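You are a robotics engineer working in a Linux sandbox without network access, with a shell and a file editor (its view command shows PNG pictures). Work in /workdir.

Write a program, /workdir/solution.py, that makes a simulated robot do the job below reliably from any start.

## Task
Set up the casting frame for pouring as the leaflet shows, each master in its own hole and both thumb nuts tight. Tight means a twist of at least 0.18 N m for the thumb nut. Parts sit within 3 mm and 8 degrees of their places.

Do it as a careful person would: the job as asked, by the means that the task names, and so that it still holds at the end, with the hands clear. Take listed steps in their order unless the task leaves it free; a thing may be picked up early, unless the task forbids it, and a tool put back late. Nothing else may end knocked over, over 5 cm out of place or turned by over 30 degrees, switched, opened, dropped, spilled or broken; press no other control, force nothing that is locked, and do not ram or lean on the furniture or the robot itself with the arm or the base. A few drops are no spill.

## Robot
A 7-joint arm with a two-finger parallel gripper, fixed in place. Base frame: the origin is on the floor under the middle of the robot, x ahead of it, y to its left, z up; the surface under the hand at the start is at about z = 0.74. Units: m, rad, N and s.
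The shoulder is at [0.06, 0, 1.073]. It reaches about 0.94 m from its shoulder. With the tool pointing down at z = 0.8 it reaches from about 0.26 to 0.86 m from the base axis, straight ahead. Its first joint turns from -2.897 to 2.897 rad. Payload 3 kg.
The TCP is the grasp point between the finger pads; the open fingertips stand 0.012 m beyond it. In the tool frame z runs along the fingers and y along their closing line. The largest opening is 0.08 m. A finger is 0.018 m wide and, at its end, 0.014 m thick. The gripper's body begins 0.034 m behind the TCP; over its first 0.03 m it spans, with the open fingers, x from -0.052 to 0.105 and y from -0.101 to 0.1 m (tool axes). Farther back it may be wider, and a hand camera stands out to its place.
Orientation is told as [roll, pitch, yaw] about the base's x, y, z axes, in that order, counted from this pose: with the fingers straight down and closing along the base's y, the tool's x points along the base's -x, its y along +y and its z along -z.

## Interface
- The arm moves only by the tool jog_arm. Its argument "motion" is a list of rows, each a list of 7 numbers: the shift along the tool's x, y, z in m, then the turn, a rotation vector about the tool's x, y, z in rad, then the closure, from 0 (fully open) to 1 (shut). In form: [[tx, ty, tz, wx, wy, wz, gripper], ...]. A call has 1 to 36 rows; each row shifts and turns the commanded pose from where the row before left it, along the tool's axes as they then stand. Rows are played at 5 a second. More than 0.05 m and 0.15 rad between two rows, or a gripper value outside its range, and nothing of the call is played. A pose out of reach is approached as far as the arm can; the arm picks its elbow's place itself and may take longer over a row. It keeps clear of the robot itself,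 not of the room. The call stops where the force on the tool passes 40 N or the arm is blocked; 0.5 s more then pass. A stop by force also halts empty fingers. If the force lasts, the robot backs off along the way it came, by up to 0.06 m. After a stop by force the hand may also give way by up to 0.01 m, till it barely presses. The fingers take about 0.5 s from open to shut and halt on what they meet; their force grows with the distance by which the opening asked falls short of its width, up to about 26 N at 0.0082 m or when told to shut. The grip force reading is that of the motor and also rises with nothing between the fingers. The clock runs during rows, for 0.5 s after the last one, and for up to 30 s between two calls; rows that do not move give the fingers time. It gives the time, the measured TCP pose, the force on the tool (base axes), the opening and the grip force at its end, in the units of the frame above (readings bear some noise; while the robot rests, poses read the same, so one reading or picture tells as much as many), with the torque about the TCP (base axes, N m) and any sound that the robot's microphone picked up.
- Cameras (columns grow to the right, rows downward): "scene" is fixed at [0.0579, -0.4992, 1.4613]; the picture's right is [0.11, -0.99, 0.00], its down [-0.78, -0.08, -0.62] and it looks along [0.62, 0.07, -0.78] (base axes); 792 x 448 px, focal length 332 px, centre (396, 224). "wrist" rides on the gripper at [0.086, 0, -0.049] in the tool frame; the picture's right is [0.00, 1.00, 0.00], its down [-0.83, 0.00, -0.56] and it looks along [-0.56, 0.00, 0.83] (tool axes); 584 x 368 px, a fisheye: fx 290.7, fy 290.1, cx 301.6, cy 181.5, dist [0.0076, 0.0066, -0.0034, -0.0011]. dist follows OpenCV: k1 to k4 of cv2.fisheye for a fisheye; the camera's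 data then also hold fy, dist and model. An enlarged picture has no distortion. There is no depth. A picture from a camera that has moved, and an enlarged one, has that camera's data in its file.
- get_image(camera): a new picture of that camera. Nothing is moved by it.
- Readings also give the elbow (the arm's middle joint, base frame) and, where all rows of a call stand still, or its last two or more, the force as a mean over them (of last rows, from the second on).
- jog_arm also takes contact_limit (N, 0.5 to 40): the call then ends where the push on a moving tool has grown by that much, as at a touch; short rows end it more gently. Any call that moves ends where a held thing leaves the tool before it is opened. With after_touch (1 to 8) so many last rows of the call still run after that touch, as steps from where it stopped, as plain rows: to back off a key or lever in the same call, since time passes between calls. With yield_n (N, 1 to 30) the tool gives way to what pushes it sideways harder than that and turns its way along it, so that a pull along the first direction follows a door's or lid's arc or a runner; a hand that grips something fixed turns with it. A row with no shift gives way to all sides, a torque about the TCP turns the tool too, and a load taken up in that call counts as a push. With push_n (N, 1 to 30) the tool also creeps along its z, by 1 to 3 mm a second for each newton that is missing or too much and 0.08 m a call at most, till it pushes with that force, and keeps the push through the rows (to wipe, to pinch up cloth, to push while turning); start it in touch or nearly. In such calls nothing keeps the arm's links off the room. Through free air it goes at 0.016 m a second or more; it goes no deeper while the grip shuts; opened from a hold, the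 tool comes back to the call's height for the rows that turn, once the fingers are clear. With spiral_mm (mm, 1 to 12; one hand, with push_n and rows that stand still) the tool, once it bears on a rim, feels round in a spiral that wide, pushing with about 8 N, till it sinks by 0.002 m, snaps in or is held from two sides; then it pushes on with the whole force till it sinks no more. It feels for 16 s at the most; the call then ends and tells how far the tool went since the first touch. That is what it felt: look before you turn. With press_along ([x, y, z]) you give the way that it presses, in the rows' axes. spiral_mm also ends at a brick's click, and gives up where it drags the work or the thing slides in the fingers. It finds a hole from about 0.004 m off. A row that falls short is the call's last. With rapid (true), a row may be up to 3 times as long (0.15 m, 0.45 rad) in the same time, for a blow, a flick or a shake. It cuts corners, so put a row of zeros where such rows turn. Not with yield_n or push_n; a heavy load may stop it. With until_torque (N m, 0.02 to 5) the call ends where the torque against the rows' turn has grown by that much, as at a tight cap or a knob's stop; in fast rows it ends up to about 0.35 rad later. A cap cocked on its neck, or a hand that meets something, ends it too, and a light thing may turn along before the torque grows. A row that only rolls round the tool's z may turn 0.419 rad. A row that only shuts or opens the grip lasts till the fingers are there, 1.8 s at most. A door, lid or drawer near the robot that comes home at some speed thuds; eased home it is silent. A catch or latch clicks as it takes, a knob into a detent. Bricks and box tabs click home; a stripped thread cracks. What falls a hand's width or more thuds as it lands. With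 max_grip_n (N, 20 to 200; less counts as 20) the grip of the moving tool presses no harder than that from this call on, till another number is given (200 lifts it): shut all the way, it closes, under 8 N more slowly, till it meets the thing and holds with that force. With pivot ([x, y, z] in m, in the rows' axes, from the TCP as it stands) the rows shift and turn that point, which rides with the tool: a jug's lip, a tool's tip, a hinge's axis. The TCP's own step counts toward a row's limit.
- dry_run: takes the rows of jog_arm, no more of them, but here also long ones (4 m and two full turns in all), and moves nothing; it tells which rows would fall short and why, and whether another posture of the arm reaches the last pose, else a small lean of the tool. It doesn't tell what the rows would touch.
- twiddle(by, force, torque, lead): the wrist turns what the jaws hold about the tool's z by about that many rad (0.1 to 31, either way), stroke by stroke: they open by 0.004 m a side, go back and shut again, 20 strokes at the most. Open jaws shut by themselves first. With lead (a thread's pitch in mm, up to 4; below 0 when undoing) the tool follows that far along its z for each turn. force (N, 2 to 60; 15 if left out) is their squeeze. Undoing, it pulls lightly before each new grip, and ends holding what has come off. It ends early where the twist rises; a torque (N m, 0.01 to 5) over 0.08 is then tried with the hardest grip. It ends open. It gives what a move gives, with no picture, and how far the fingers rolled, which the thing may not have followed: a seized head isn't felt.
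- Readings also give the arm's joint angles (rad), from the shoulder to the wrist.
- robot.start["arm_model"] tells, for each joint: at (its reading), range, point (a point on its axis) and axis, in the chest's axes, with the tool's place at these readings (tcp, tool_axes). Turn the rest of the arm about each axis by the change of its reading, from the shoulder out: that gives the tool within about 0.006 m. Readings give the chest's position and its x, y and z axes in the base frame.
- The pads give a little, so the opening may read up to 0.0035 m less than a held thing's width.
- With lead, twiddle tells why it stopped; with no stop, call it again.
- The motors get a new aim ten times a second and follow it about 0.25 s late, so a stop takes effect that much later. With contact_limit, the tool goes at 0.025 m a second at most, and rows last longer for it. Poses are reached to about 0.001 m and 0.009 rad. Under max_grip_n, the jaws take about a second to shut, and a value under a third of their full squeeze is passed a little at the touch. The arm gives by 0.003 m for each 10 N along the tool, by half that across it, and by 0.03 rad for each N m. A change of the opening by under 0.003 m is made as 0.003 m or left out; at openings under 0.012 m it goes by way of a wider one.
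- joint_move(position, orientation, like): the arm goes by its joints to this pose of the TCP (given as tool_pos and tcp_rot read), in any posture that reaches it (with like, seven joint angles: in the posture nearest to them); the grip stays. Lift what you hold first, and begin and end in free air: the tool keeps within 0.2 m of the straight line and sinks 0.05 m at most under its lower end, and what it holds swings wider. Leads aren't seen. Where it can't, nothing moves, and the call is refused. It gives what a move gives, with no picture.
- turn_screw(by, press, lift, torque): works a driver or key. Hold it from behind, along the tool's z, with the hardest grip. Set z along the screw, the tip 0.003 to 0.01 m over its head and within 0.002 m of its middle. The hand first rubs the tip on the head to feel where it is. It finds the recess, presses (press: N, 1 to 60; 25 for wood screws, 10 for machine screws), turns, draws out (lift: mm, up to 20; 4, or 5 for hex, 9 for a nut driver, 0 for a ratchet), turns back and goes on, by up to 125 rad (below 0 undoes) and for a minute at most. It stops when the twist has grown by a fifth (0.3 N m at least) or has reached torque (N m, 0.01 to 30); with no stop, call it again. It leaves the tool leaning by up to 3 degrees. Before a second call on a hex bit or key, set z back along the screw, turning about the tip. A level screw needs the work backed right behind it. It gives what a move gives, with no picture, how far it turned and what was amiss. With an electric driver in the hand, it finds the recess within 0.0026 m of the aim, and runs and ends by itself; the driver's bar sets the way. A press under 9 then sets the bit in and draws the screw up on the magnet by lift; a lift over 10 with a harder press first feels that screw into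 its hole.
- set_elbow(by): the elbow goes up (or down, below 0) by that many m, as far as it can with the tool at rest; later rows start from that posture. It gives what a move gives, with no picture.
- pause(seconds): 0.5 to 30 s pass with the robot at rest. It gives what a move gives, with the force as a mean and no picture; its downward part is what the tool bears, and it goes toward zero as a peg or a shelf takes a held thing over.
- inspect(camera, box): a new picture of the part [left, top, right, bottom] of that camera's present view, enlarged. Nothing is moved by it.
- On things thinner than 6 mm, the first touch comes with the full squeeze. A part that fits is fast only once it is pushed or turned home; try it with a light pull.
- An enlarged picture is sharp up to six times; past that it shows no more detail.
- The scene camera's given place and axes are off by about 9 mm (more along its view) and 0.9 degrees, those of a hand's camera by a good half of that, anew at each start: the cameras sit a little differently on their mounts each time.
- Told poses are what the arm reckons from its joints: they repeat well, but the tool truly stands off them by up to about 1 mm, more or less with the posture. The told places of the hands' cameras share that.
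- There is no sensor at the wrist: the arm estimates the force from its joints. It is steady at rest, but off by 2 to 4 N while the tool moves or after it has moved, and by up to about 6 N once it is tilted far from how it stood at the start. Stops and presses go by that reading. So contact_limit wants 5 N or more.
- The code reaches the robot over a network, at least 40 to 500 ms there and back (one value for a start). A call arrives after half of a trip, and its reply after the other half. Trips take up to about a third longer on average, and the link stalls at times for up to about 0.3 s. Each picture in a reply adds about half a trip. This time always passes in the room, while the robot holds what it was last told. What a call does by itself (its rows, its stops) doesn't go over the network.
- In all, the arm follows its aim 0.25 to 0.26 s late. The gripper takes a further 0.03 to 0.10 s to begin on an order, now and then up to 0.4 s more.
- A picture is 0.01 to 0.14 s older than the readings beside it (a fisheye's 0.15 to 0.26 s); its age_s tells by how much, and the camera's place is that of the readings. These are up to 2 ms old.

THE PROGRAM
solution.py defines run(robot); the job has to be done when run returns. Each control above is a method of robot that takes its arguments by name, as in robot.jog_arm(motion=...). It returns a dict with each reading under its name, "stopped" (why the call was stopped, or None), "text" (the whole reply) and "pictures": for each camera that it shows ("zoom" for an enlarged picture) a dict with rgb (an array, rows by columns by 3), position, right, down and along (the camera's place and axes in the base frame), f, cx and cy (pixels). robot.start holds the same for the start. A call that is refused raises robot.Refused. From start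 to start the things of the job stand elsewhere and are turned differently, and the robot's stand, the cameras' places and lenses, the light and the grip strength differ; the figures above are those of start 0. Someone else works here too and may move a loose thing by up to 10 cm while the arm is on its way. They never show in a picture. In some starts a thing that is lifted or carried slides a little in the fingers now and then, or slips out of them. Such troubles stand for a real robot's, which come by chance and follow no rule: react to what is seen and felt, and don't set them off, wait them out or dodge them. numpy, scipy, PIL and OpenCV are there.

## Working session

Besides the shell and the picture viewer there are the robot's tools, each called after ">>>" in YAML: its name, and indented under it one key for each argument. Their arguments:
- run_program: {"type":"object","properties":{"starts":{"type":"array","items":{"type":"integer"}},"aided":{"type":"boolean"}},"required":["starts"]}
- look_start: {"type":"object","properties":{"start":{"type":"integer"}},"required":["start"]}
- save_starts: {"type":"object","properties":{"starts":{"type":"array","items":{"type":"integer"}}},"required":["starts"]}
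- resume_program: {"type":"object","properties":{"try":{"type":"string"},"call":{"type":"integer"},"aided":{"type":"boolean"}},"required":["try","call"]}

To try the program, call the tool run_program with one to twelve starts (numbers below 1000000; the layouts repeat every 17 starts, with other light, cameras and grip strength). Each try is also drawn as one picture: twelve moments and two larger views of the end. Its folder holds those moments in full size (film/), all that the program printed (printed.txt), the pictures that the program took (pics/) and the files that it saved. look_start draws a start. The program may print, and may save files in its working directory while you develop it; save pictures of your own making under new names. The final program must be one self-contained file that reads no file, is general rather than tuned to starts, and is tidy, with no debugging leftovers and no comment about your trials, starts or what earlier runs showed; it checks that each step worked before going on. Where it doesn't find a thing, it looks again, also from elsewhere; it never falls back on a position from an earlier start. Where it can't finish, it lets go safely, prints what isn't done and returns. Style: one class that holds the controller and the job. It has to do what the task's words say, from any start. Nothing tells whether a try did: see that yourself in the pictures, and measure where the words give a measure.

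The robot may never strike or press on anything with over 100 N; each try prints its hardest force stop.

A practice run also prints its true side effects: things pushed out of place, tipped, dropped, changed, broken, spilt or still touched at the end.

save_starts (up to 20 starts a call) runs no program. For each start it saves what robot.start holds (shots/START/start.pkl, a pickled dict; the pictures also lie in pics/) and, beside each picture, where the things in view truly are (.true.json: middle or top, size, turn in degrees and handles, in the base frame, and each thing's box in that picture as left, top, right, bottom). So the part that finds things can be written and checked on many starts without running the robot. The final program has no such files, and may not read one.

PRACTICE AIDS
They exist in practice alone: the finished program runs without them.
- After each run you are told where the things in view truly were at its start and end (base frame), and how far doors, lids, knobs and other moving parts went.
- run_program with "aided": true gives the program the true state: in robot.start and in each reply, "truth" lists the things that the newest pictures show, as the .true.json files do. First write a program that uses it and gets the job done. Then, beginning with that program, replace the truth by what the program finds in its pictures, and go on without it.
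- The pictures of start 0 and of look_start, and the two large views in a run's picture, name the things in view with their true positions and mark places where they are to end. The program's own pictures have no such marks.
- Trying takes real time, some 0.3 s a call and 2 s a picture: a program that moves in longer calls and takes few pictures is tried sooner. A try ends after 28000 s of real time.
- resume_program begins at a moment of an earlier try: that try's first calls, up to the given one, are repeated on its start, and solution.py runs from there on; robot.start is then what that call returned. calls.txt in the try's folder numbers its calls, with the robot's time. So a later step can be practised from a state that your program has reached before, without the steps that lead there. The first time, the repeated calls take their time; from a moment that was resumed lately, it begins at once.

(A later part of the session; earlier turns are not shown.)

```bash
cd /workdir && cat src/f_plan.py
```

```text
    # ---- Planning grasps

    def relief(self, centre, without=None, margins=(2, 6)):
        """Height maps in mm cells of all that stands around a point, widened by a tight and by a roomy margin."""
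        origin = np.r_[centre[:2] - 0.25, 0]
        heights = np.full((500, 500), self.table, np.float32)
        if self.raised is not None:
            cells = (origin[:2] + np.stack(np.meshgrid(np.arange(500), np.arange(500)), -1) * MM - GRID[0, 0, :2]) / CELL
            heights += PLATE_TOP * self.look_up(self.raised, cells, 0)
        things = [(part.pose, part.kind.skin) for part in self.parts if part is not without and part is not self.held]
        for placed, points in [*things, (self.plate, PLATE_SKIN), (self.leaflet, LEAFLET.skin)]:
            if placed is not None:
                points = carry(placed, points)
                cells = np.round((points - origin)[:, :2] / MM).astype(int)
                inside = ((cells >= 0) & (cells < 500)).all(1)
                np.maximum.at(heights, (cells[inside, 1], cells[inside, 0]), points[inside, 2].astype(np.float32))
        return origin, [cv2.dilate(heights, cv2.getStructuringElement(cv2.MORPH_ELLIPSE, (2 * margin + 1,) * 2))
                        for margin in margins]

    def clearance(self, points, relief):
        """How high the lowest of each row of points is over the tight and over the roomy map."""
        origin, maps = relief
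        columns, rows = np.moveaxis(np.clip(np.round((points - origin)[..., :2] / MM), 0, 499).astype(int), -1, 0)
        return [(points[..., 2] - heights[rows, columns]).min(-1) for heights in maps]

    def hindrance(self, tools, openings, relief):
        """For hands that come straight down to these poses: 0 with room to spare, more if tight, infinite if they hit."""
        costs = np.zeros(len(tools))
        for first in range(0, len(tools), 200):
            some = slice(first, first + 200)
            points = (HAND + openings[some, None, None] * HAND_TRAVEL) @ tools[some, :3, :3].transpose(0, 2, 1) + tools[some, None, :3, 3]
            tight, roomy = self.clearance(points, relief)
            body = self.clearance(points[:, -len(BODY):], relief)[1]
            squeeze = np.interp(roomy / MM, (0, 1.2, 4), (1.2, 0.4, 0)) + np.interp(body / MM, (2, 9), (0.8, 0))
            costs[some] = np.where((tight > 1.2 * MM) & (body > 2 * MM), squeeze, np.inf)
        return costs

    def effort(self, tools, openings, relief):
        """The hindrance of these tool poses, with a cost for lean and for postures near the arm's limits."""
        costs = self.hindrance(tools, openings, relief)
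        free = np.flatnonzero(np.isfinite(costs) & (tools[:, 2, 2] < 0.1))
        costs[np.setdiff1d(np.arange(len(tools)), free)] = np.inf
        if len(free):
            angles, reached = self.postures(tools[free])
            _, _, axes, points = self.links(angles)
            for aside in -0.06, 0, 0.06:
                reached &= self.clearance(WRIST + (points + aside * axes)[:, 5:6], relief)[1] > 0
            strain = 0.25 * np.abs(angles[:, 6] + 0.3) + 2 * np.maximum(0, 1.0 - angles[:, 3]) + np.arccos(-tools[free, 2, 2].clip(-1, 1))
            costs[free] += np.where(reached, strain, np.inf)
        return costs

    @staticmethod
    def grasp(contact, yaw, pitch, depth, width, cost, lean=0.0, aside=0.0):
        """A grasp in a part's frame that meets the contact point this far beyond and beside the TCP."""
        tool = upright(contact, yaw) @ pose(turn=(0, pitch, 0)) @ pose(turn=(lean, 0, 0)) @ FINGERS_DOWN @ pose((aside, 0, -depth))
        return SimpleNamespace(tool=tool, contact=np.array(contact), width=width, cost=cost + abs(pitch) + 100 * abs(aside))

    @staticmethod
    def bulges(points):
        """Where pads that close along y would meet a figure squarely: the middle, the width and a cost for each place."""
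        found = []
        for level in np.arange(52, 6, -1.5) * MM:
            band = points[np.abs(points[:, 2] - level) < 4 * MM]
            if len(band) < 30:
                continue
            sinkings = [(side * band[:, 1]).max() - side * band[:, 1] for side in (1, -1)]
            left, right = (band[sinking < 0.3 * MM].mean(0) for sinking in sinkings)
            small, large = sorted((sinking < MM).sum() for sinking in sinkings)
            contact, width, skew = (left + right) / 2, left[1] - right[1], norm((left - right)[[0, 2]])
            if width > 10 * MM and skew < 0.3 * width and abs(contact[2] - level) < 2 * MM:
                doubtful = skew > 0.25 * width or large > 2.5 * small
                found.append((contact, width, 6 * skew / width + 6 * MM / width + 4 / small + 3 * doubtful))
        found.sort(key=lambda bulge: bulge[2] > 3)
        distinct = []
        for bulge in found:
            if all(abs(bulge[0][2] - other[0][2]) > 2.5 * MM for other in distinct):
                distinct.append(bulge)
        return distinct

    @staticmethod
    def fits_between(shape, grasp):
        """Whether nothing of a small part meets the fingers before the grasp's contact points do, or meets the palm."""
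        x, y, z = carry(inverse(grasp.tool), shape.skin).T
        between = (np.abs(x) < 10 * MM) & (z < 12.5 * MM)
        return z.min() > -31 * MM and (np.abs(y) - 5 * MM * (z < -7 * MM))[between].max() < grasp.width / 2 + 0.6 * MM

    def figure_grasps(self, shape, yaws, pitches, asides, depths, worst):
        """Grasps whose pads meet a master or a nut at two opposite bulges and nowhere else."""
        grasps = []
        for yaw in np.radians(yaws):
            bulges = self.bulges(carry(upright((0, 0, 0), -yaw * bool(shape.turns)), shape.skin))
            grasps += [self.grasp(carry(upright((0, 0, 0), yaw), contact), yaw, np.radians(pitch), depth * MM, width,
                                  cost + 0.06 * abs(depth - 3), aside=aside * MM)
                       for (contact, width, cost), pitch, aside, depth in product(bulges, pitches, asides, depths)
                       if cost < worst and contact[2] < shape.highest_grip]
        return [grasp for grasp in grasps if self.fits_between(shape, grasp)]

    def wall_grasps(self, shape):
        """Grasps by the faces at the top, and, for a wall that lies flat, by the long edges."""
        top, ways = 2 * shape.middle[2], (0, np.pi)
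        choices = product(np.arange(-54, 55, 9) * MM, ways, np.radians(PITCHES), (0, 4 * MM), (0, -0.06, 0.06))
        return ([self.grasp((x, 0, top - 4 * MM), yaw, pitch, depth, 6 * MM, 25 * abs(x) + 100 * depth + 3 * abs(pitch) + 40 * abs(lean), lean)
                 for x, yaw, pitch, depth, lean in choices]
                + [self.grasp((x * MM, 0, top / 2), yaw, 0, 10.4 * MM, top, abs(x) / 30, lean)
                   for x, yaw, lean in product((0, -15, 15, -30, 30), ways, (-np.pi / 2, np.pi / 2))])

    def grasps(self, part):
        """The grasps for a part. For a small one that lies, they are those whose closing line is about level."""
        shape = part.kind
        level = round(np.degrees(np.arctan2(*part.pose[2, 1::-1]))) if shape.small and tilt_of(part.pose) > 0.5 else None
        if (part.name, level) not in self.known_grasps:
            if shape.family == "wall":
                grasps = self.wall_grasps(shape)
            elif shape.family == "bar":
                choices = product(np.arange(-45, 46, 15) * MM, (0, np.pi), np.radians(PITCHES[:7]), (7.5 * MM, 10 * MM))
                grasps = [self.grasp((x, 0, 6 * MM), yaw, pitch, depth, 20 * MM, 40 * abs(x) + 100 * depth) for x, yaw, pitch, depth in choices]
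            elif level is None:
                grasps = self.figure_grasps(shape, range(0, 360, 15), PITCHES, (0,), (2, 5, 7.5, 9), 3)
            else:
                grasps = [grasp for side in (1, -1) for grasp in self.figure_grasps(
                    shape, level + 90 - 90 * side + np.array([0, -7, 7]), side * np.arange(20, 161, 7), (0, -5.5, 5.5), (3, 7.5, 9.5), 9)]
            self.known_grasps[part.name, level] = grasps
        return self.known_grasps[part.name, level]

    def parking_spots(self, part):
        """Bare places on the table, within easy reach, the roomiest and nearest first."""
        bare = self.bare.copy()
        for other in self.parts:
            if other.pose is not None and other is not self.held:
                columns, rows = np.round((carry(other.pose, other.kind.skin) - GRID[0, 0])[:, :2].T / CELL).astype(int)
                bare[rows.clip(0, len(bare) - 1), columns.clip(0, bare.shape[1] - 1)] = 0
        room = cv2.distanceTransform(bare, cv2.DIST_L2, 5) * CELL
        distance = norm(GRID - SHOULDER)
        merit = np.minimum(room, 0.13) - 0.06 * norm((GRID - part.pose[:3, 3])[..., :2]) - 0.5 * np.maximum(np.abs(distance - 0.58) - 0.1, 0)
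        merit[(room < 35 * MM) | (distance < 0.36) | (distance > 0.76)] = -np.inf
        spots = []
        while len(spots) < 8 and np.isfinite(merit).any():
            spots.append(GRID[np.unravel_index(merit.argmax(), merit.shape)])
            merit[norm(GRID - spots[-1]) < 0.08] = -np.inf
        return spots

    def parking_poses(self, part, attitude):
        """For each parking spot, the poses in which a part would rest there in this attitude, turned all useful ways."""
        shape = part.kind
        attitude = pose(turn=turn_of(attitude)) @ pose(-shape.middle)
        lift = self.table - carry(attitude, shape.corners)[:, 2].min()
        for spot in self.parking_spots(part):
            poses = np.array([upright(spot + lift * UP, yaw) @ attitude for yaw in np.arange(24) * np.pi / 12])
            relief = self.relief(spot, part)
            points = np.array([carry(placed, shape.skin[::7]) for placed in poses])
            free = (self.clearance(points, relief)[1] > -MM) & self.look_up(self.bare, (points - GRID[0, 0])[..., :2] / CELL, 0).all(1)
            if free.any() and tilt_of(attitude) > 0.5:
                counts = self.righting_grasps(part, poses, relief) * free
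                free &= counts >= 0.8 * counts.max()
            if free.any():
                yield poses[free], relief

    def righting_grasps(self, part, poses, relief):
        """For each pose of a part on its side, how many grasps from towards its top the arm could make."""
        grasps = [grasp for grasp in self.grasps(part) if grasp.tool[2, 2] < -0.3 and carry(poses[0] @ grasp.tool, HAND[::9])[:, 2].min() > self.table]
        grasps = grasps[::len(grasps) // 60 + 1]
        if not grasps:
            return np.zeros(len(poses))
        tools = np.array([placed @ grasp.tool for placed in poses for grasp in grasps])
        costs = self.effort(tools, np.tile([grasp.width + RELEASE for grasp in grasps], len(poses)), relief)
        return np.isfinite(costs).reshape(len(poses), -1).sum(1)

    def best_pairing(self, grasps, costs, goals, relief):
        """The cheapest grasp and goal with which the hand has room at the goal, or None."""
        order = np.argsort(costs)[:np.isfinite(costs).sum()]
        batch = max(1, 500 // len(goals))
        for first in range(0, len(order), batch):
            some = order[first:first + batch]
            tools = np.array([goal @ grasps[index].tool for index in some for goal in goals])
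            openings = np.repeat([grasps[index].width + RELEASE for index in some], len(goals))
            totals = self.effort(tools, openings, relief).reshape(len(some), -1) + costs[some, None]
            if np.isfinite(totals).any():
                row, column = np.unravel_index(totals.argmin(), totals.shape)
                return grasps[some[row]], goals[column]
        return None

    def grasp_costs(self, part):
        """What each grasp costs where the part is now; those like one that was tried before cost more."""
        grasps = self.grasps(part)
        tools, widths = np.array([grasp.tool for grasp in grasps]), np.array([grasp.width for grasp in grasps])
        costs = self.effort(part.pose @ tools, widths + RELEASE + MM, self.relief(part.pose[:3, 3])) + [grasp.cost for grasp in grasps]
        for tried in part.tried:
            near = norm(np.array([grasp.contact for grasp in grasps]) - tried.contact) < 3 * MM
            costs += 0.4 * (near & (np.abs(tools[:, :3, 1] @ tried.tool[:3, 1]) > 0.93))
        return costs

    def plan_placing(self, part, costs):
        """A grasp that suits both where the part is and its place in the frame, with that place; or None."""
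        shape, grasps, place = part.kind, self.grasps(part), self.plate @ part.place
        twins = np.array([place @ upright((0, 0, 0), spin) for spin in np.linspace(0, 2 * np.pi, shape.turns or 24, endpoint=False)])
        steep = np.array([-grasp.tool[2, 2] for grasp in grasps]) > (0.99 if shape.family == "nut" else 0.8)
        return self.best_pairing(grasps, np.where(steep, costs, np.inf), twins, self.relief(place[:3, 3], part))

    def rests(self, part):
        """The attitudes in which a part may be set down, best first, each with the swivel between the pads that it takes."""
        axis = part.pose[:3, 2]
        yield np.eye(4), 0
        if part.kind.small:
            yield from ((np.eye(4), swivel) for swivel in np.radians([12, 24, 35]))
        if part.kind.family == "wall" and abs(part.pose[2, 1]) > 0.7:
            yield pose(turn=(0, np.pi / 2, 0)), 0
        if part.kind.small and tilt_of(part.pose) > 1.85:
            hinge = np.cross(axis + 1e-3 * part.pose[:3, 0], UP)
            yield pose(turn=hinge / norm(hinge) * (tilt_of(part.pose) - 1.72)) @ part.pose, 0
        yield part.pose, 0

    def swivelled(self, grasp, angle):
        """What becomes of a grasp when the part's top swivels towards the hand by this angle."""
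        turn = -np.sign(grasp.tool[2, 0]) * angle * grasp.tool[:3, 1]
        return SimpleNamespace(tool=about(grasp.contact, turn) @ grasp.tool, width=grasp.width, first=grasp)

    def plan_parking(self, part, grasps, costs):
        """A grasp and the pose at a roomy spot in which the part is to meet the table; or None."""
        grasps, costs = [grasp for grasp, cost in zip(grasps, costs) if np.isfinite(cost)], costs[np.isfinite(costs)]
        for attitude, swivel in self.rests(part):
            ends = [self.swivelled(grasp, swivel) for grasp in grasps]
            allowed = [carry(pose(turn=turn_of(attitude)), -end.tool[:3, 2])[2] > -0.1
                       and (swivel == 0 or self.fits_between(part.kind, end)) for end in ends]
            for poses, relief in islice(self.parking_poses(part, attitude), 4 * any(allowed)):
                pairing = self.best_pairing(ends, np.where(allowed, costs, np.inf), poses, relief)
                if pairing:
                    end, goal = pairing
                    return end.first, goal @ end.tool @ inverse(end.first.tool)
        return None

    def free_run(self, points, way, relief, longest):
        """How far these points of a thing can slide this way before they meet something that they don't touch yet."""
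        runs = np.arange(0, longest + MM, 2 * MM)
        touching = self.clearance((points + runs[:, None, None] * way)[:, :, None], relief)[0] < 0
        blocked = (touching & ~touching[0]).any(1)
        return runs[blocked.argmax() - 1] if blocked.any() else longest

    def hooks(self, points, middle, yaw, opening):
        """Poses of the fingers just behind these points of a thing, from which they would draw it along a heading."""
        along, across, height = carry(inverse(upright((*middle[:2], self.table), yaw)), points).T
        hooks = []
        for aside, lift, pitch in product(np.arange(-120, 121, 15) * MM if opening else [0], np.arange(3 * MM, height.max(), 4 * MM),
                                          np.radians(PITCHES[::2])):
            met = (np.abs(across - aside) < opening / 2 + 14 * MM) & (height > lift + 2 * MM)
            if met.any():
                behind = ((height - lift) * np.tan(pitch) - along)[met].max() + 7 * MM
                edge = carry(upright((*middle[:2], self.table), yaw), (-behind, aside, lift))
                hooks += [self.grasp(edge, yaw + turn, side * pitch, 12 * MM, opening, 20 * abs(aside) + 80 * lift, aside=side * 9 * MM)
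                          for side, turn in ((1, 0), (-1, np.pi))]
        return hooks

    def plan_raking(self, part):
        """A pose behind a loose part, the pull that draws it nearer and into the open, and the fingers' opening; or None."""
        shape = part.kind
        if tilt_of(part.pose) < 0.5 and part.pose[2, 3] > self.table + 3 * MM:
            return None
        middle, points = carry(part.pose, shape.middle), carry(part.pose, shape.skin[::len(shape.skin) // 1500 + 1])
        everything, others = self.relief(middle), self.relief(middle, part)
        room = np.minimum(cv2.distanceTransform(np.uint8(others[1][0] < self.table + MM), cv2.DIST_L2, 5) * MM, 0.04)
        pulls = []
        for yaw in yaw_of(part.pose) + np.radians(np.arange(0, 360, 15 if shape.small else 90)):
            run = self.free_run(points[points[:, 2] > self.table + MM], heading(yaw), others, 50 * MM)
            ends = points + run * heading(yaw)
            merit = self.look_up(room, (ends - others[0])[:, :2] / MM, 0).mean() - max(0, abs(polar(ends.mean(0))[1] - 0.58) - 0.12)
            if run > 12 * MM:
                pulls.append((merit, yaw, (run + 7 * MM) * heading(yaw)))
        for _, yaw, pull in sorted(pulls, key=lambda pull: -pull[0])[:len(pulls) // 2 + 1]:
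            opening = RAKE * (np.ptp(points @ heading(yaw + np.pi / 2)) > 0.1)
            hooks = self.hooks(points, middle, yaw, opening)
            tools, openings = np.array([hook.tool for hook in hooks]), np.full(len(hooks), opening)
            costs = self.effort(tools, openings, everything) + [hook.cost for hook in hooks]
            for share in 0.2, 0.4, 0.6, 0.8, 1:
                costs += self.hindrance(shifted(tools, share * pull), openings, others) / 5
            if np.isfinite(costs).any():
                return tools[costs.argmin()], pull, opening
        return None
```

```bash
cd /workdir && cat src/g_job.py
```

```text
    # ---- Moving

    def move(self, path, **options):
        """A jog that must not be stopped."""
        stopped = self.jog(path, **options)
        self.check_hold()
        if stopped:
            raise Setback(f"the arm was stopped: {stopped}")

    def check_hold(self):
        if self.held is not None:
            part, part.pose = self.held, self.tool() @ self.in_hand
            if self.reading["width"] < 2.5 * MM:
                self.held = None
                raise Setback(f"the {part.name} slipped out of the fingers")

    def cruising_height(self, *tools):
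        """The TCP's height at which the hand and its load, turned like these poses or as now, pass over studs and parts."""
        points = HAND if self.held is None else np.vstack([HAND, carry(self.in_hand, self.held.kind.corners)])
        hanging = max(-(points @ tool[2, :3]).min() for tool in (self.tool(), *tools))
        tops = [carry(part.pose, part.kind.corners)[:, 2].max() for part in self.parts if part.pose is not None and part is not self.held]
        return max([self.table + STUD_TOP, *tops]) + 25 * MM + max(hanging, 30 * MM)

    def travel(self, goal):
        """Goes up, round the base and down to a pose in free air."""
        start, end = to_course(self.tool()), to_course(goal)
        courses = [start, start.copy(), end.copy(), end]
        height = self.cruising_height(*map(from_course, np.linspace(start, end, 9)))
        for course in courses[1:3]:
            course[2] = max(course[2], height)
        if abs(end[0] - start[0]) > 0.12 or abs(end[5] - start[5]) > 0.3:
            courses[2:2] = [np.minimum(course, [9, 0.72 - 0.2 * np.sin(max(course[4], 0)), 9, 9, 9, 9]) for course in courses[1:3]]
        path = []
        for a, b in zip(courses, courses[1:]):
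            length = abs(b[0] - a[0]) * max(a[1], b[1]) + norm((b - a)[1:3])
            count = int(np.ceil(max(length, (abs(b[5] - a[5] + b[0] - a[0]) + norm((b - a)[3:5])) / 3.2) / 0.04))
            path += [from_course(a + (b - a) * (index + 1) / count) for index in range(count)]
        self.move(path, rest=2)
        for remedy in "jog", "joints", "jog":
            miss = inverse(goal) @ self.tool()
            if norm(miss[:3, 3]) < 4 * MM and norm(turn_of(miss)) < 0.03:
                break
            if remedy == "jog":
                self.move([goal], step=0.02, rest=2)
            else:
                self.change_posture(goal)

    def change_posture(self, goal):
        """Reaches a pose by the joints, high over the table, in the usual posture."""
        high = shifted(goal, max(0, self.cruising_height(goal) + 0.05 - goal[2, 3]) * UP)
        self.jog([shifted(self.tool(), max(0, high[2, 3] - self.tool()[2, 3]) * UP)])
        try:
            self.reading = self.robot.joint_move(
                position=high[:3, 3].tolist(), like=self.postures([high])[0][0].tolist(),
                orientation=Rotation.from_matrix((high @ FINGERS_DOWN)[:3, :3]).as_euler("xyz").tolist())
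        except self.robot.Refused:
            raise Setback("a pose is out of the arm's reach") from None

    def lower(self, goal, limit=8):
        """Comes straight down to a pose, mending its line on the way. Tells whether it touched something."""
        for height, step in (25 * MM, 10 * MM), (7 * MM, 4 * MM), (2 * MM, 2 * MM), (0, 1 * MM):
            above = self.tool()[2, 3] - goal[2, 3]
            if above > height + MM or height == 0:
                path = [shifted(goal, max(height, above - 3 * MM) * UP), shifted(goal, height * UP)]
                stopped = self.jog(path, step=step, contact_limit=limit)
                self.check_hold()
                if stopped:
                    return True
        return False

    def rise(self, by):
        self.move([shifted(self.tool(), by * UP)], step=0.012)

    def withdraw(self):
        self.rise(max(0, self.cruising_height() - self.tool()[2, 3]))

    # ---- Handling

    def open_around(self, tool, width):
        """Opens the fingers beyond a width, as far as there is room at this pose."""
        openings = np.minimum(width + np.array([22, 16, 12, 8]) * MM, 0.08)
        costs = self.hindrance(np.array([tool] * len(openings)), openings, self.relief(tool[:3, 3]))
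        self.set_opening(openings[costs.argmin() if np.isfinite(costs).any() else -1])

    def pick(self, part, grasp):
        """Checks from just above that the part is still there, grips it and lifts it."""
        shape, tool = part.kind, part.pose @ grasp.tool
        self.open_around(tool, grasp.width)
        top = carry(part.pose, shape.corners)[:, 2].max()
        self.travel(shifted(tool, (top + 45 * MM - tool[2, 3]) * UP))
        point = carry(part.pose, shape.middle)
        view = self.snap(point, shape.radius + 15 * MM)
        placed, score = self.fit(shape, [view], [self.cover(view, point, part)], part.pose, (0.7, 0.7, 0.1, 0.1, 0.1, 0.5), coarse=(3,))
        if score < 0.3:
            raise Setback(f"the {part.name} has been moved")
        if self.lower(placed @ grasp.tool) and (self.tool() - placed @ grasp.tool)[2, 3] > 2 * MM:
            raise Setback(f"the hand met something on its way to the {part.name}")
        part.tried.append(grasp)
        self.set_opening(0, max_grip_n=GRIP)
        self.jog([], rest=2)
        if abs(self.reading["width"] + MM - grasp.width) > 4 * MM:
            part.missed.append(part.pose)
            self.set_opening(max(self.reading["width"], grasp.width) + RELEASE)
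            raise Setback(f"the fingers missed the {part.name}")
        self.held, self.contact, self.tight = part, grasp.contact, False
        self.in_hand = self.gripped = self.settled(shape, inverse(self.tool()) @ placed)
        stopped = self.jog([shifted(self.tool(), 16 * MM * UP)], step=4 * MM, contact_limit=25)
        self.check_hold()
        if stopped:
            self.release()
            raise Setback(f"the {part.name} does not come free")

    def settled(self, shape, in_hand):
        """A part's pose in the hand once the pads have centred it and squared its flat faces."""
        if not shape.small:
            across = in_hand[:3, np.abs(in_hand[1, :3]).argmax()]
            in_hand = about(carry(in_hand, self.contact), np.cross(across, [0, np.sign(across[1]), 0])) @ in_hand
        return shifted(in_hand, [0, -carry(in_hand, self.contact)[1], 0])

    def measure_held(self):
        """Measures how the part sits in the fingers: much as it was gripped, unless it has plainly slid."""
        part, shape = self.held, self.held.kind
        point = carry(self.tool() @ self.in_hand, shape.middle)
        view = self.snap(point, shape.radius + 12 * MM) if shape.small else self.snap()
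        cover, gripped = self.cover(view, point, part), view.tool @ self.gripped
        if shape.small and self.share_in_view(view, cover, part) < 0.5 * self.share_in_view(view, self.hand_cover(view), part):
            return
        frame = view.tool @ pose(carry(self.gripped, self.contact))
        firm, loose = IN_HAND_SPREADS[shape.small]
        placed, score = self.fit(shape, [view], [cover], gripped, firm, frame, coarse=())
        for drop in (0, 6 * MM) if score < 0.85 else ():
            slid, better = self.fit(shape, [view], [cover], shifted(gripped, -drop * UP), loose, frame)
            if better > score + 0.1:
                placed, score = slid, better - 0.08
                self.gripped = inverse(view.tool) @ slid
        if shape.small and score < 0.35:
            raise Setback(f"the {part.name} does not sit in the fingers as it should")
        self.in_hand, part.pose = inverse(view.tool) @ placed, placed

    def release(self):
        self.held.pose, self.held = self.tool() @ self.in_hand, None
        self.open_around(self.tool(), self.reading["width"])
        self.jog([], rest=1)
        self.withdraw()

    def holding_pose(self, goal):
        """The tool's pose for the held part at a goal."""
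        shape = self.held.kind
        return (goal if shape.turns else self.nearest_twin(shape, goal, self.tool() @ self.in_hand)) @ inverse(self.in_hand)

    def has_room(self, tool):
        """Whether the hand, as wide open as its load lets it be, fits at this pose."""
        relief = self.relief(tool[:3, 3], margins=(1, 1))
        return np.isfinite(self.effort(shifted(tool, 2 * MM * UP)[None], np.array([self.reading["width"] + 4 * MM]), relief)[0])

    def set_down(self, goal):
        """Puts the held part on the table."""
        self.travel(shifted(goal @ inverse(self.in_hand), 30 * MM * UP))
        self.measure_held()
        tool = goal @ inverse(self.in_hand)
        if not self.has_room(tool):
            raise Setback(f"the hand has no room with the {self.held.name} as it is held")
        if not self.lower(shifted(tool, 3 * MM * UP)):
            self.jog([shifted(tool, -4 * MM * UP)], step=0.7 * MM, contact_limit=5)
        if self.held.kind.small and 0.1 < tilt_of(goal) < 0.7:
            self.stand_up()
        self.release()

    def stand_up(self):
        """Presses the held part, which leans, on the table and draws it upright: it swivels between the pads."""
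        tool, corners = self.tool(), self.held.kind.corners
        angle = np.arctan2(tool[2, 0], tool[2, 2]) - np.arctan2(self.in_hand[0, 2], self.in_hand[2, 2])
        leaning = tool @ self.in_hand
        self.in_hand = about(carry(self.in_hand, self.contact), (0, angle, 0)) @ self.in_hand
        standing = tool @ self.in_hand
        draw = (leaning - standing)[:3, 3]
        draw[2] = carry(leaning, corners)[:, 2].min() - carry(standing, corners)[:, 2].min()
        pressed = shifted(tool, -PRESS * UP)
        self.move([pressed, shifted(pressed, draw), shifted(tool, draw)], step=MM, rest=1)

    def insert(self, goal):
        """Lines the held part up with the plate by sight and lowers it home, trying a little aside where it is stopped."""
        part, place = self.held, inverse(self.plate) @ goal
        entry, slack, push = INSERTIONS.get(part.name, INSERTIONS["master"])
        self.travel(shifted(goal @ inverse(self.in_hand), (max(entry, 40 * MM) + 25 * MM) * UP))
        self.measure_held()
        if not self.track_plate([self.snap(self.plate[:3, 3], 0.2)]):
            raise Setback("the plate is not where it was")
        if not self.has_room(self.holding_pose(self.plate @ place)):
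            raise Setback(f"the hand has no room with the {part.name} as it is held")
        for aside in ASIDE:
            if self.lower(shifted(self.holding_pose(self.plate @ place), (entry + 5 * MM) * UP)):
                self.rise(8 * MM)
            self.measure_held()
            self.track_plate([self.snap(self.plate[:3, 3], 0.2)])
            tool = self.holding_pose(self.plate @ place)
            tool = shifted(tool, aside @ [np.cross(UP, tool[:3, 1]), tool[:3, 1] * [1, 1, 0]])
            if not self.lower(shifted(tool, (entry + MM) * UP), push):
                self.jog([shifted(tool, -8 * MM * UP)], step=1.2 * MM, contact_limit=push)
                self.check_hold()
            if part.pose[2, 3] - (self.plate @ place)[2, 3] < slack:
                return
            self.rise((self.plate @ place)[2, 3] + entry + 9 * MM - part.pose[2, 3])
        raise Setback(f"the {part.name} does not go home")

    def sight_nut(self, nut):
        """Measures a nut on its stud. Gives the pose in which the upright hand, rolled as now, grips it."""
        view = self.snap(carry(nut.pose, nut.kind.middle), 30 * MM)
        placed, score = self.fit(nut.kind, [view], [self.hand_cover(view)], pose(nut.pose[:3, 3]), (1.5, 1.5, 2, 1, 1, 1), coarse=(4, 2))
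        if score < 0.5:
            nut.done = False
            raise Setback("a thumb nut is not seen on its stud")
        nut.pose = placed
        return upright(placed[:3, 3] + 16 * MM * UP, yaw_of(view.tool @ FINGERS_DOWN)) @ FINGERS_DOWN

    def straddle(self, nut):
        """Brings the open fingers down round a nut on its stud."""
        self.withdraw()
        self.set_opening(NUT_OPENING)
        self.travel(upright(nut.pose[:3, 3] + 45 * MM * UP, polar(nut.pose[:3, 3])[0]) @ FINGERS_DOWN)
        if self.lower(self.sight_nut(nut)):
            raise Setback("the hand met something on its way to a thumb nut")

    def run_down(self, nut):
        """Runs a nut to just over its seat: any further, and it would tip the bar while the other end is free."""
        self.straddle(nut)
        for _ in range(8):
            self.move([self.sight_nut(nut)], step=2 * MM, rest=1)
            gap = nut.pose[2, 3] - (self.plate @ nut.place)[2, 3]
            if gap < 1.6 * MM:
                return
            turn = min(12, (gap - 1.1 * MM) / LEAD * 2 * np.pi)
            self.reading = self.robot.twiddle(by=float(turn), force=15, torque=TIGHT, lead=LEAD / MM)
            jammed = self.reading["stopped"]
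            self.set_opening(NUT_OPENING)
            if jammed and gap < 2.5 * MM:
                return
        raise Setback("a thumb nut does not run down its stud")

    def twist_nut(self):
        """Turns the nut between the fingers with the hardest grip, which slips once the nut is tight, and tries it.

        Tells whether the nut then stood the torque at once.
        """
        def rolled(*angles):
            return [centred @ upright((0, 0, 0), angle) for angle in angles]

        centred = self.tool()
        self.move(rolled(-1.3), rest=1)
        self.set_opening(0, max_grip_n=200)
        self.move(rolled(1.2), rest=1)
        self.set_opening(NUT_OPENING)
        self.move(rolled(-0.6, -0.45), rest=1)
        self.set_opening(0)
        stopped = self.jog(rolled(0.25), step=5 * MM, until_torque=TIGHT) or ""
        self.set_opening(NUT_OPENING)
        return "torque" in stopped

    def tighten_nuts(self):
        """Runs both nuts down and twists them by turns: often enough to close their gaps, and till both stand the torque."""
        nuts = [part for part in self.parts if part.kind.family == "nut"]
        for nut in nuts:
            self.run_down(nut)
        for count in range(1, 9):
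            firm = []
            for nut in nuts:
                self.straddle(nut)
                firm.append(self.twist_nut())
            if all(firm) and count >= 3:
                self.tight = True
                return self.withdraw()
        raise Unfinished("the thumb nuts do not stand the torque")

    def rake(self, tool, pull, opening):
        """Sets the fingers down at a pose and draws what stands before them along the table."""
        self.set_opening(opening)
        self.travel(shifted(tool, 60 * MM * UP))
        if self.lower(tool):
            raise Setback("the hand met something on its way down")
        self.jog([shifted(tool, pull)], step=4 * MM, contact_limit=25)
        self.move([shifted(self.tool(), -5 * MM * pull / norm(pull))], step=2 * MM)
        self.withdraw()

    # ---- The job

    def is_home(self, part):
        """Whether a part sits at its place; for a nut it is enough to be on its stud."""
        miss = inverse(self.nearest_twin(part.kind, self.plate @ part.place, part.pose)) @ part.pose
        x, y, z = carry(miss, part.kind.middle) - part.kind.middle
        aside, above, turned = (6, 12, 15) if part.kind.family == "nut" else (2.6, 2, 6)
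        return np.hypot(x, y) < aside * MM and -4 * MM < z < above * MM and norm(turn_of(miss)) < np.radians(turned)

    def empty_hand(self):
        """Lifts the hand clear, and sets what it holds down on the table."""
        self.jog([shifted(self.tool(), max(0, self.cruising_height() - self.tool()[2, 3]) * UP)], step=0.012)
        self.check_hold()
        if self.held is not None:
            grasp = SimpleNamespace(tool=inverse(self.in_hand), contact=self.contact, width=self.reading["width"] + 2 * MM)
            pairing = self.plan_parking(self.held, [grasp], np.zeros(1))
            if pairing is None:
                raise Unfinished(f"there is no room to set the {self.held.name} down")
            self.set_down(pairing[1])
        self.set_opening(0.08)

    def draw_plate_near(self):
        """Tows the plate a little by its near stud, if the far stud is beyond the upright hand's reach."""
        near, far = sorted(carry(self.plate, block((-106, 106), (0,), (84,))), key=lambda stud: polar(stud)[1])
        way = (near - far) / norm(near - far)
        if polar(far)[1] < UPRIGHT_REACH + 8 * MM:
            return
        rim = carry(self.plate, block(np.sign(way @ self.plate[:3, 0]) * np.array([134]), np.arange(-70, 71, 2), (8,)))
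        wanted = (polar(far)[1] - UPRIGHT_REACH) / max(-way @ heading(polar(far)[0]), 0.3)
        run = self.free_run(rim, way, self.relief(near), min(wanted, 40 * MM - self.plate_drawn))
        tool = upright(near - 22 * MM * way, np.arctan2(way[1], way[0])) @ FINGERS_DOWN
        tools = np.array([tool, tool @ upright((0, 0, 0), np.pi)])
        costs = self.effort(tools, np.zeros(2), self.relief(near))
        if run > 5 * MM and np.isfinite(costs).any():
            self.plate_drawn += run
            self.rake(tools[costs.argmin()], (run + 9 * MM) * way, 0)
            self.move_plate(shifted(self.plate, run * way))
            if not self.track_plate(self.close_ups(carry(self.plate, PLATE_TOP * UP), 0.14, None)):
                raise Setback("the plate is not where it was drawn to")

    def make_way(self, part, costs):
        """Parks a part for a new grasp, or parks a neighbour that is in the way, or rakes the part into the open."""
        def distance(other):
            return norm(carry(part.pose, part.kind.skin) - carry(other.pose, other.kind.middle)).min()

        raking = self.plan_raking(part)
        neighbours = [other for other in self.parts if other.kind.small and not other.done and other.pose is not None
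                      and other is not part and distance(other) < 0.07 and (part.kind.small or not raking)]
        for other in [part, *sorted(neighbours, key=distance)]:
            if other is not part:
                self.locate(other)
            pairing = self.plan_parking(other, self.grasps(other), costs if other is part else self.grasp_costs(other))
            if pairing:
                self.pick(other, pairing[0])
                return self.set_down(pairing[1])
        if not raking:
            raise Setback(f"there is no way to grasp the {part.name}")
        self.rake(*raking)
        self.unsure = True

    def advance(self, part):
        """Measures a part, and either finds it at its place or takes it one move further."""
        part.moves += 1
        if part.moves > MOST_MOVES:
            raise Unfinished(f"the {part.name} could not be put in its place")
        if part.pose is None:
            raise Setback(f"the {part.name} was not found")
        if part.step < 3:
            self.draw_plate_near()
        self.locate(part)
        part.done = self.is_home(part)
        if part.done:
            return
        costs = self.grasp_costs(part)
        pairing = self.plan_placing(part, costs)
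        if pairing is None:
            return self.make_way(part, costs)
        self.pick(part, pairing[0])
        self.insert(pairing[1])
        self.release()

    def review(self):
        """Looks the frame over and takes back as not done what is plainly in view but not at its place."""
        views = self.close_ups(carry(self.plate, 50 * MM * UP), 0.13, None)
        if not self.track_plate(views):
            raise Setback("the plate is not where it was")
        boxed = any(part.done and part.name == "short wall" for part in self.parts)
        for part in [part for part in self.parts if part.done and not (boxed and part.kind.family == "master")]:
            covers = [self.cover(view, carry(part.pose, part.kind.middle), part) for view in views]
            if sum(self.share_in_view(view, hidden, part) > 0.6 for view, hidden in zip(views, covers)) > 1:
                placed, score = self.fit(part.kind, views, covers, part.pose, (1.5, 1.5, 1.5, 2, 2, 2), coarse=(3,))
                part.pose = placed if score > 0.4 else part.pose
                part.done = score > 0.4 and self.is_home(part)

    def proceed(self):
        """Does what the job needs next. Tells whether the job is finished."""
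        if self.unsure:
            self.empty_hand()
            self.survey()
            self.unsure = False
        part = next((part for part in self.parts if not part.done), None)
        progress = len(STEPS) + self.tight if part is None else part.step
        if progress > self.reviewed:
            self.review()
            self.reviewed = progress
        elif part is not None:
            self.advance(part)
        elif not self.tight:
            self.tighten_nuts()
        else:
            return True
        return False

    def stand_clear(self):
        """Lets go of what is still held, on the table if there is room, and lifts the open hand."""
        try:
            self.empty_hand()
        except (Setback, Unfinished):
            if self.held is not None:
                self.jog([shifted(self.tool(), (self.table - self.tool()[2, 3]) * UP)], step=4 * MM, contact_limit=6)
                self.held = None
                self.set_opening(self.reading["width"] + RELEASE)
        self.jog([shifted(self.tool(), max(0, self.table + 0.22 - self.tool()[2, 3]) * UP)], step=0.012, rest=2)

    def work(self):
        try:
            for _ in range(MOST_SETBACKS):
                try:
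                    while not self.proceed():
                        pass
                    print("The casting frame is set up.")
                    break
                except Setback as setback:
                    print(f"Trying again: {setback}.")
                    self.unsure = True
            else:
                raise Unfinished("there were too many setbacks")
        except Unfinished as reason:
            left = [f"placing the {part.name}" for part in self.parts if not part.done] + ["tightening the nuts"] * (not self.tight)
            print(f"Stopped, since {reason}. Not done: {', '.join(left) or 'the last check'}.")
        self.stand_clear()


def run(robot):
    FrameSetter(robot).work()
```

```bash
cd /workdir && cut -c1-220 runs/019_start5/log.txt | grep -v " lower False\| fit v\|fit_plate" | head -150
```

```text
   0.0 #0  EXP 5 namespace(skip=('master',), drop=('wall', 'bar', 'nut'), tighten=True, over=0.0)
   2.0 #2  empty_hand 
  45.2 #22  calibrate True n8 mount [2.3 2.3 3.2] [4.2 5.1 2.9] plate [661.8 12.2 740.2 y-89.6 t0.0]
  75.7 #42  spot_parts leaflet [863.3 67.8 740.2 y-87.8 t0.1] missing []
  75.7 #42  ===== long wall move 0 8 real 80
 118.2 #48  fit_anew v21 [658.9 329.9 747.6 y77.0 t0.4] 0.83
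 118.2 #48  plan_placing at [ 0.  0. 68.] pitch 0 w 6.0 goal [706.1 12.1 749.0 y90.3 t0.0]
 138.8 #58  pick width 5.4 force [0.7, 0.1, -1.0] [-0.5  0.  68.1] [ 0.  -0.2 -0. ]
 141.7 #59  rise 109.5
 143.0 #60  DROPPING long wall
 147.5 #62  SETBACK in advance the long wall slipped out of the fingers
 151.1 #64  empty_hand 
 192.7 #85  spot_parts leaflet [863.3 67.8 740.2 y-87.7 t0.1] missing []
 192.7 #85  ===== long wall move 1 8 real 164
 222.4 #91  fit_anew v35 [657.5 323.2 754.0 y76.7 t8.2] 0.90
 222.4 #91  plan_placing at [ 9.  0. 68.] pitch 3 w 6.0 goal [706.6 12.1 749.0 y90.4 t0.0]
 240.8 #101  pick width 5.8 force [0.2, 0.9, -3.6] [ 8.9 -0.  68.2] [-0.   0.3  0. ]
 245.3 #103  measure_held [18.9  0.1 75.6] [-0.   9.4 -0.2] TRUE d[-3.7 -0.9 -7.3] tilt 1 vs 9
 253.9 #109  measure_held [18.8  0.1 75.6] [-0.   9.4 -0.2] TRUE d[-3.7  0.1 -6.9] tilt 9 vs 0
 261.8 #113  insert [-0.6 -0.9 -6.4 y0.0 t0.7]
 266.9 #116  ===== long wall move 2 8 real 223
 278.1 #122  fit_anew v43 [706.9 11.5 749.7 y90.4 t0.3] 0.89
 278.1 #122  is_home True [-1.1 0.2 0.7 y0.1 t0.3]
 278.1 #122  ===== long wall move 0 9 real 231
 290.3 #128  fit_anew v46 [705.2 319.6 746.7 y77.0 t0.2] 0.87
 290.3 #128  plan_placing at [ 0.  0. 68.] pitch 0 w 6.0 goal [616.1 12.1 749.0 y90.3 t0.0]
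 307.2 #138  pick width 5.4 force [0.0, 0.9, -1.0] [ 0.3 -0.  68. ] [-0.   0.3  0. ]
 310.1 #139  rise 110.4
 311.6 #140  DROPPING long wall
 316.2 #142  SETBACK in advance the long wall slipped out of the fingers
 320.0 #144  empty_hand 
 360.7 #164  spot_parts leaflet [863.6 67.9 740.2 y-87.7 t0.1] missing []
 360.7 #164  ===== long wall move 1 9 real 302
 395.0 #170  fit_anew v60 [687.5 340.1 745.1 y77.1 t91.1] 0.45
 395.0 #170  SETBACK in advance the long wall is not where it was
 397.9 #172  empty_hand 
 431.2 #192  spot_parts leaflet [863.5 67.8 740.2 y-87.6 t0.0] missing []
 431.2 #192  ===== long wall move 2 9 real 356
 462.1 #198  fit_anew v73 [687.6 340.0 747.0 y77.1 t92.6] 0.46
 462.1 #198  SETBACK in advance the long wall is not where it was
 465.0 #200  empty_hand 
 497.8 #220  spot_parts leaflet [863.5 67.9 740.2 y-87.6 t0.0] missing []
 497.8 #220  ===== long wall move 3 9 real 411
 532.6 #226  fit_anew v86 [687.6 340.0 746.6 y77.0 t92.3] 0.46
 532.6 #226  SETBACK in advance the long wall is not where it was
 535.5 #228  empty_hand 
 568.7 #248  spot_parts leaflet [863.5 67.8 740.2 y-87.7 t0.1] missing []
 568.7 #248  ===== long wall move 4 9 real 464
 600.1 #254  fit_anew v99 [687.7 340.2 749.2 y77.0 t94.0] 0.47
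 600.1 #254  SETBACK in advance the long wall is not where it was
 603.1 #256  empty_hand 
 636.3 #276  spot_parts leaflet [863.4 68.0 740.2 y-87.6 t0.0] missing []
 636.3 #276  ===== long wall move 5 9 real 521
 670.8 #282  fit_anew v112 [687.6 340.0 747.0 y77.0 t92.5] 0.45
 670.8 #282  SETBACK in advance the long wall is not where it was
 673.7 #284  empty_hand 
 706.6 #304  spot_parts leaflet [863.3 67.8 740.2 y-87.7 t0.1] missing []
 706.6 #304  ===== long wall move 6 9 real 581
 741.5 #310  fit_anew v125 [687.5 339.8 748.9 y77.1 t93.9] 0.48
 741.5 #310  SETBACK in advance the long wall is not where it was
 744.4 #312  empty_hand 
 778.1 #332  spot_parts leaflet [863.5 68.1 740.2 y-87.7 t0.1] missing []
 778.1 #332  ===== long wall move 7 9 real 635
 809.0 #338  fit_anew v138 [687.7 340.2 748.8 y77.1 t93.8] 0.48
 809.0 #338  SETBACK in advance the long wall is not where it was
 811.9 #340  empty_hand 
 845.2 #360  spot_parts leaflet [863.6 67.8 740.2 y-87.7 t0.1] missing []
 845.2 #360  ===== long wall move 8 9 real 689
 875.4 #366  fit_anew v151 [687.6 339.9 750.0 y77.1 t94.8] 0.48
 875.4 #366  SETBACK in advance the long wall is not where it was
 878.2 #368  empty_hand 
 911.4 #388  spot_parts leaflet [863.3 67.9 740.2 y-87.7 t0.1] missing []
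 911.4 #388  ===== long wall move 9 9 real 741
 943.1 #394  fit_anew v164 [687.7 339.8 749.7 y77.1 t94.8] 0.49
 943.1 #394  SETBACK in advance the long wall is not where it was
 946.0 #396  empty_hand 
 978.9 #416  spot_parts leaflet [863.5 67.8 740.2 y-87.7 t0.1] missing []
 978.9 #416  ===== long wall move 10 9 real 793
1011.8 #422  fit_anew v177 [687.7 339.8 751.4 y77.1 t95.9] 0.49
1011.8 #422  SETBACK in advance the long wall is not where it was
1014.7 #424  empty_hand 
1047.8 #444  spot_parts leaflet [863.2 67.7 740.2 y-87.7 t0.1] missing []
1047.8 #444  ===== long wall move 11 9 real 845
1080.4 #450  fit_anew v190 [687.8 339.6 751.3 y77.1 t95.8] 0.48
1080.4 #450  SETBACK in advance the long wall is not where it was
1083.3 #452  empty_hand 
1117.0 #472  spot_parts leaflet [863.3 68.0 740.2 y-87.6 t0.0] missing []
1117.0 #472  ===== review
1146.0 #478  is_home True [-1.0 0.4 0.4 y0.1 t0.2]
1146.0 #478  review ['cone', 'mushroom', 'penguin', 'pawn', 'cone', 'rabbit', 'owl', 'cat']
1146.0 #478  ===== short wall move 0 10 real 909
1158.3 #484  fit_anew v206 [564.9 351.5 746.3 y77.1 t0.3] 0.95
1158.3 #484  plan_placing at [-36.   0.  68.] pitch 0 w 6.0 goal [662.5 -67.4 749.0 y0.4 t0.0]
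1176.3 #494  pick width 5.4 force [1.1, 0.6, -3.1] [-35.8  -0.   67.7] [-0.   0.1 -0. ]
1179.2 #495  rise 109.6
1180.9 #496  DROPPING short wall
1185.3 #498  SETBACK in advance the short wall slipped out of the fingers
1189.2 #500  empty_hand 
1228.7 #520  spot_parts leaflet [863.4 67.9 740.2 y-87.7 t0.1] missing []
1228.7 #520  ===== short wall move 1 10 real 976
1260.0 #526  fit_anew v220 [611.2 340.7 746.7 y77.2 t4.9] 0.83
1260.0 #526  plan_placing at [27.  0. 72.] pitch 0 w 6.0 goal [661.7 -67.7 749.0 y-179.9 t0.0]
1284.0 #536  SETBACK in pick the fingers missed the short wall
1287.9 #538  empty_hand 
1320.7 #558  spot_parts leaflet [863.4 67.8 740.2 y-87.7 t0.1] missing []
1320.7 #558  ===== short wall move 2 10 real 1044
1353.2 #564  fit_anew v234 [640.7 374.0 759.3 y76.3 t86.3] 0.48
1353.2 #564  SETBACK in advance the short wall is not where it was
1356.0 #566  empty_hand 
1388.5 #586  spot_parts leaflet [863.2 67.6 740.2 y-87.7 t0.1] missing []
1388.5 #586  ===== short wall move 3 10 real 1098
1421.7 #592  fit_anew v247 [640.0 372.5 756.8 y76.3 t83.8] 0.50
1421.7 #592  SETBACK in advance the short wall is not where it was
1424.6 #594  empty_hand 
1457.4 #614  spot_parts leaflet [863.5 67.9 740.2 y-87.7 t0.1] missing []
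1457.4 #614  ===== short wall move 4 10 real 1156
1484.2 #615  travel miss [-1.8 -0.4 -3.3] [0.03, 0.709, 0.742, 1.604, -0.426, 1.072, 1.269]
1492.4 #620  fit_anew v260 [634.6 393.7 745.4 y76.9 t1.9] 0.42
1492.4 #620  SETBACK in advance the short wall is not where it was
1495.3 #622  empty_hand 
1528.1 #642  spot_parts leaflet [863.3 67.8 740.2 y-87.6 t0.1] missing []
1528.1 #642  ===== short wall move 5 10 real 1211
1560.8 #648  fit_anew v273 [635.4 393.8 745.8 y76.9 t2.6] 0.41
1560.8 #648  SETBACK in advance the short wall is not where it was
1563.7 #650  empty_hand 
1596.3 #670  spot_parts leaflet [863.1 67.9 740.2 y-87.7 t0.0] missing []
1596.3 #670  ===== short wall move 6 10 real 1267
1628.3 #676  fit_anew v286 [636.1 393.3 746.0 y76.9 t3.4] 0.44
1628.3 #676  SETBACK in advance the short wall is not where it was
1631.2 #678  empty_hand 
1664.3 #698  spot_parts leaflet [863.3 67.7 740.2 y-87.7 t0.0] missing []
1664.3 #698  ===== short wall move 7 10 real 1324
1695.8 #704  fit_anew v299 [635.9 393.1 746.0 y76.9 t3.1] 0.44
1695.8 #704  SETBACK in advance the short wall is not where it was
1698.8 #706  empty_hand 
1731.5 #726  spot_parts leaflet [863.3 67.5 740.2 y-87.7 t0.1] missing []
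1731.5 #726  ===== short wall move 8 10 real 1380
1764.1 #732  fit_anew v312 [636.0 393.0 746.1 y76.8 t3.3] 0.43
1764.1 #732  SETBACK in advance the short wall is not where it was
1767.0 #734  empty_hand 
1773.9 #735  travel miss [ 2.7 -0.6  1.2] [-1.061, 0.113, 0.37, 2.169, -0.042, 1.084, 0.033]
1800.1 #754  spot_parts leaflet [863.2 67.7 740.2 y-87.8 t0.1] missing []
1800.1 #754  ===== short wall move 9 10 real 1440
1836.9 #760  fit_anew v325 [636.5 393.2 746.0 y76.9 t3.6] 0.43
1836.9 #760  SETBACK in advance the short wall is not where it was
1839.8 #762  empty_hand 
1872.6 #782  spot_parts leaflet [863.3 67.8 740.2 y-87.7 t0.1] missing []
1872.6 #782  ===== short wall move 10 10 real 1498
1906.8 #788  fit_anew v338 [636.7 393.0 745.7 y76.9 t3.6] 0.44
1906.8 #788  SETBACK in advance the short wall is not where it was
```

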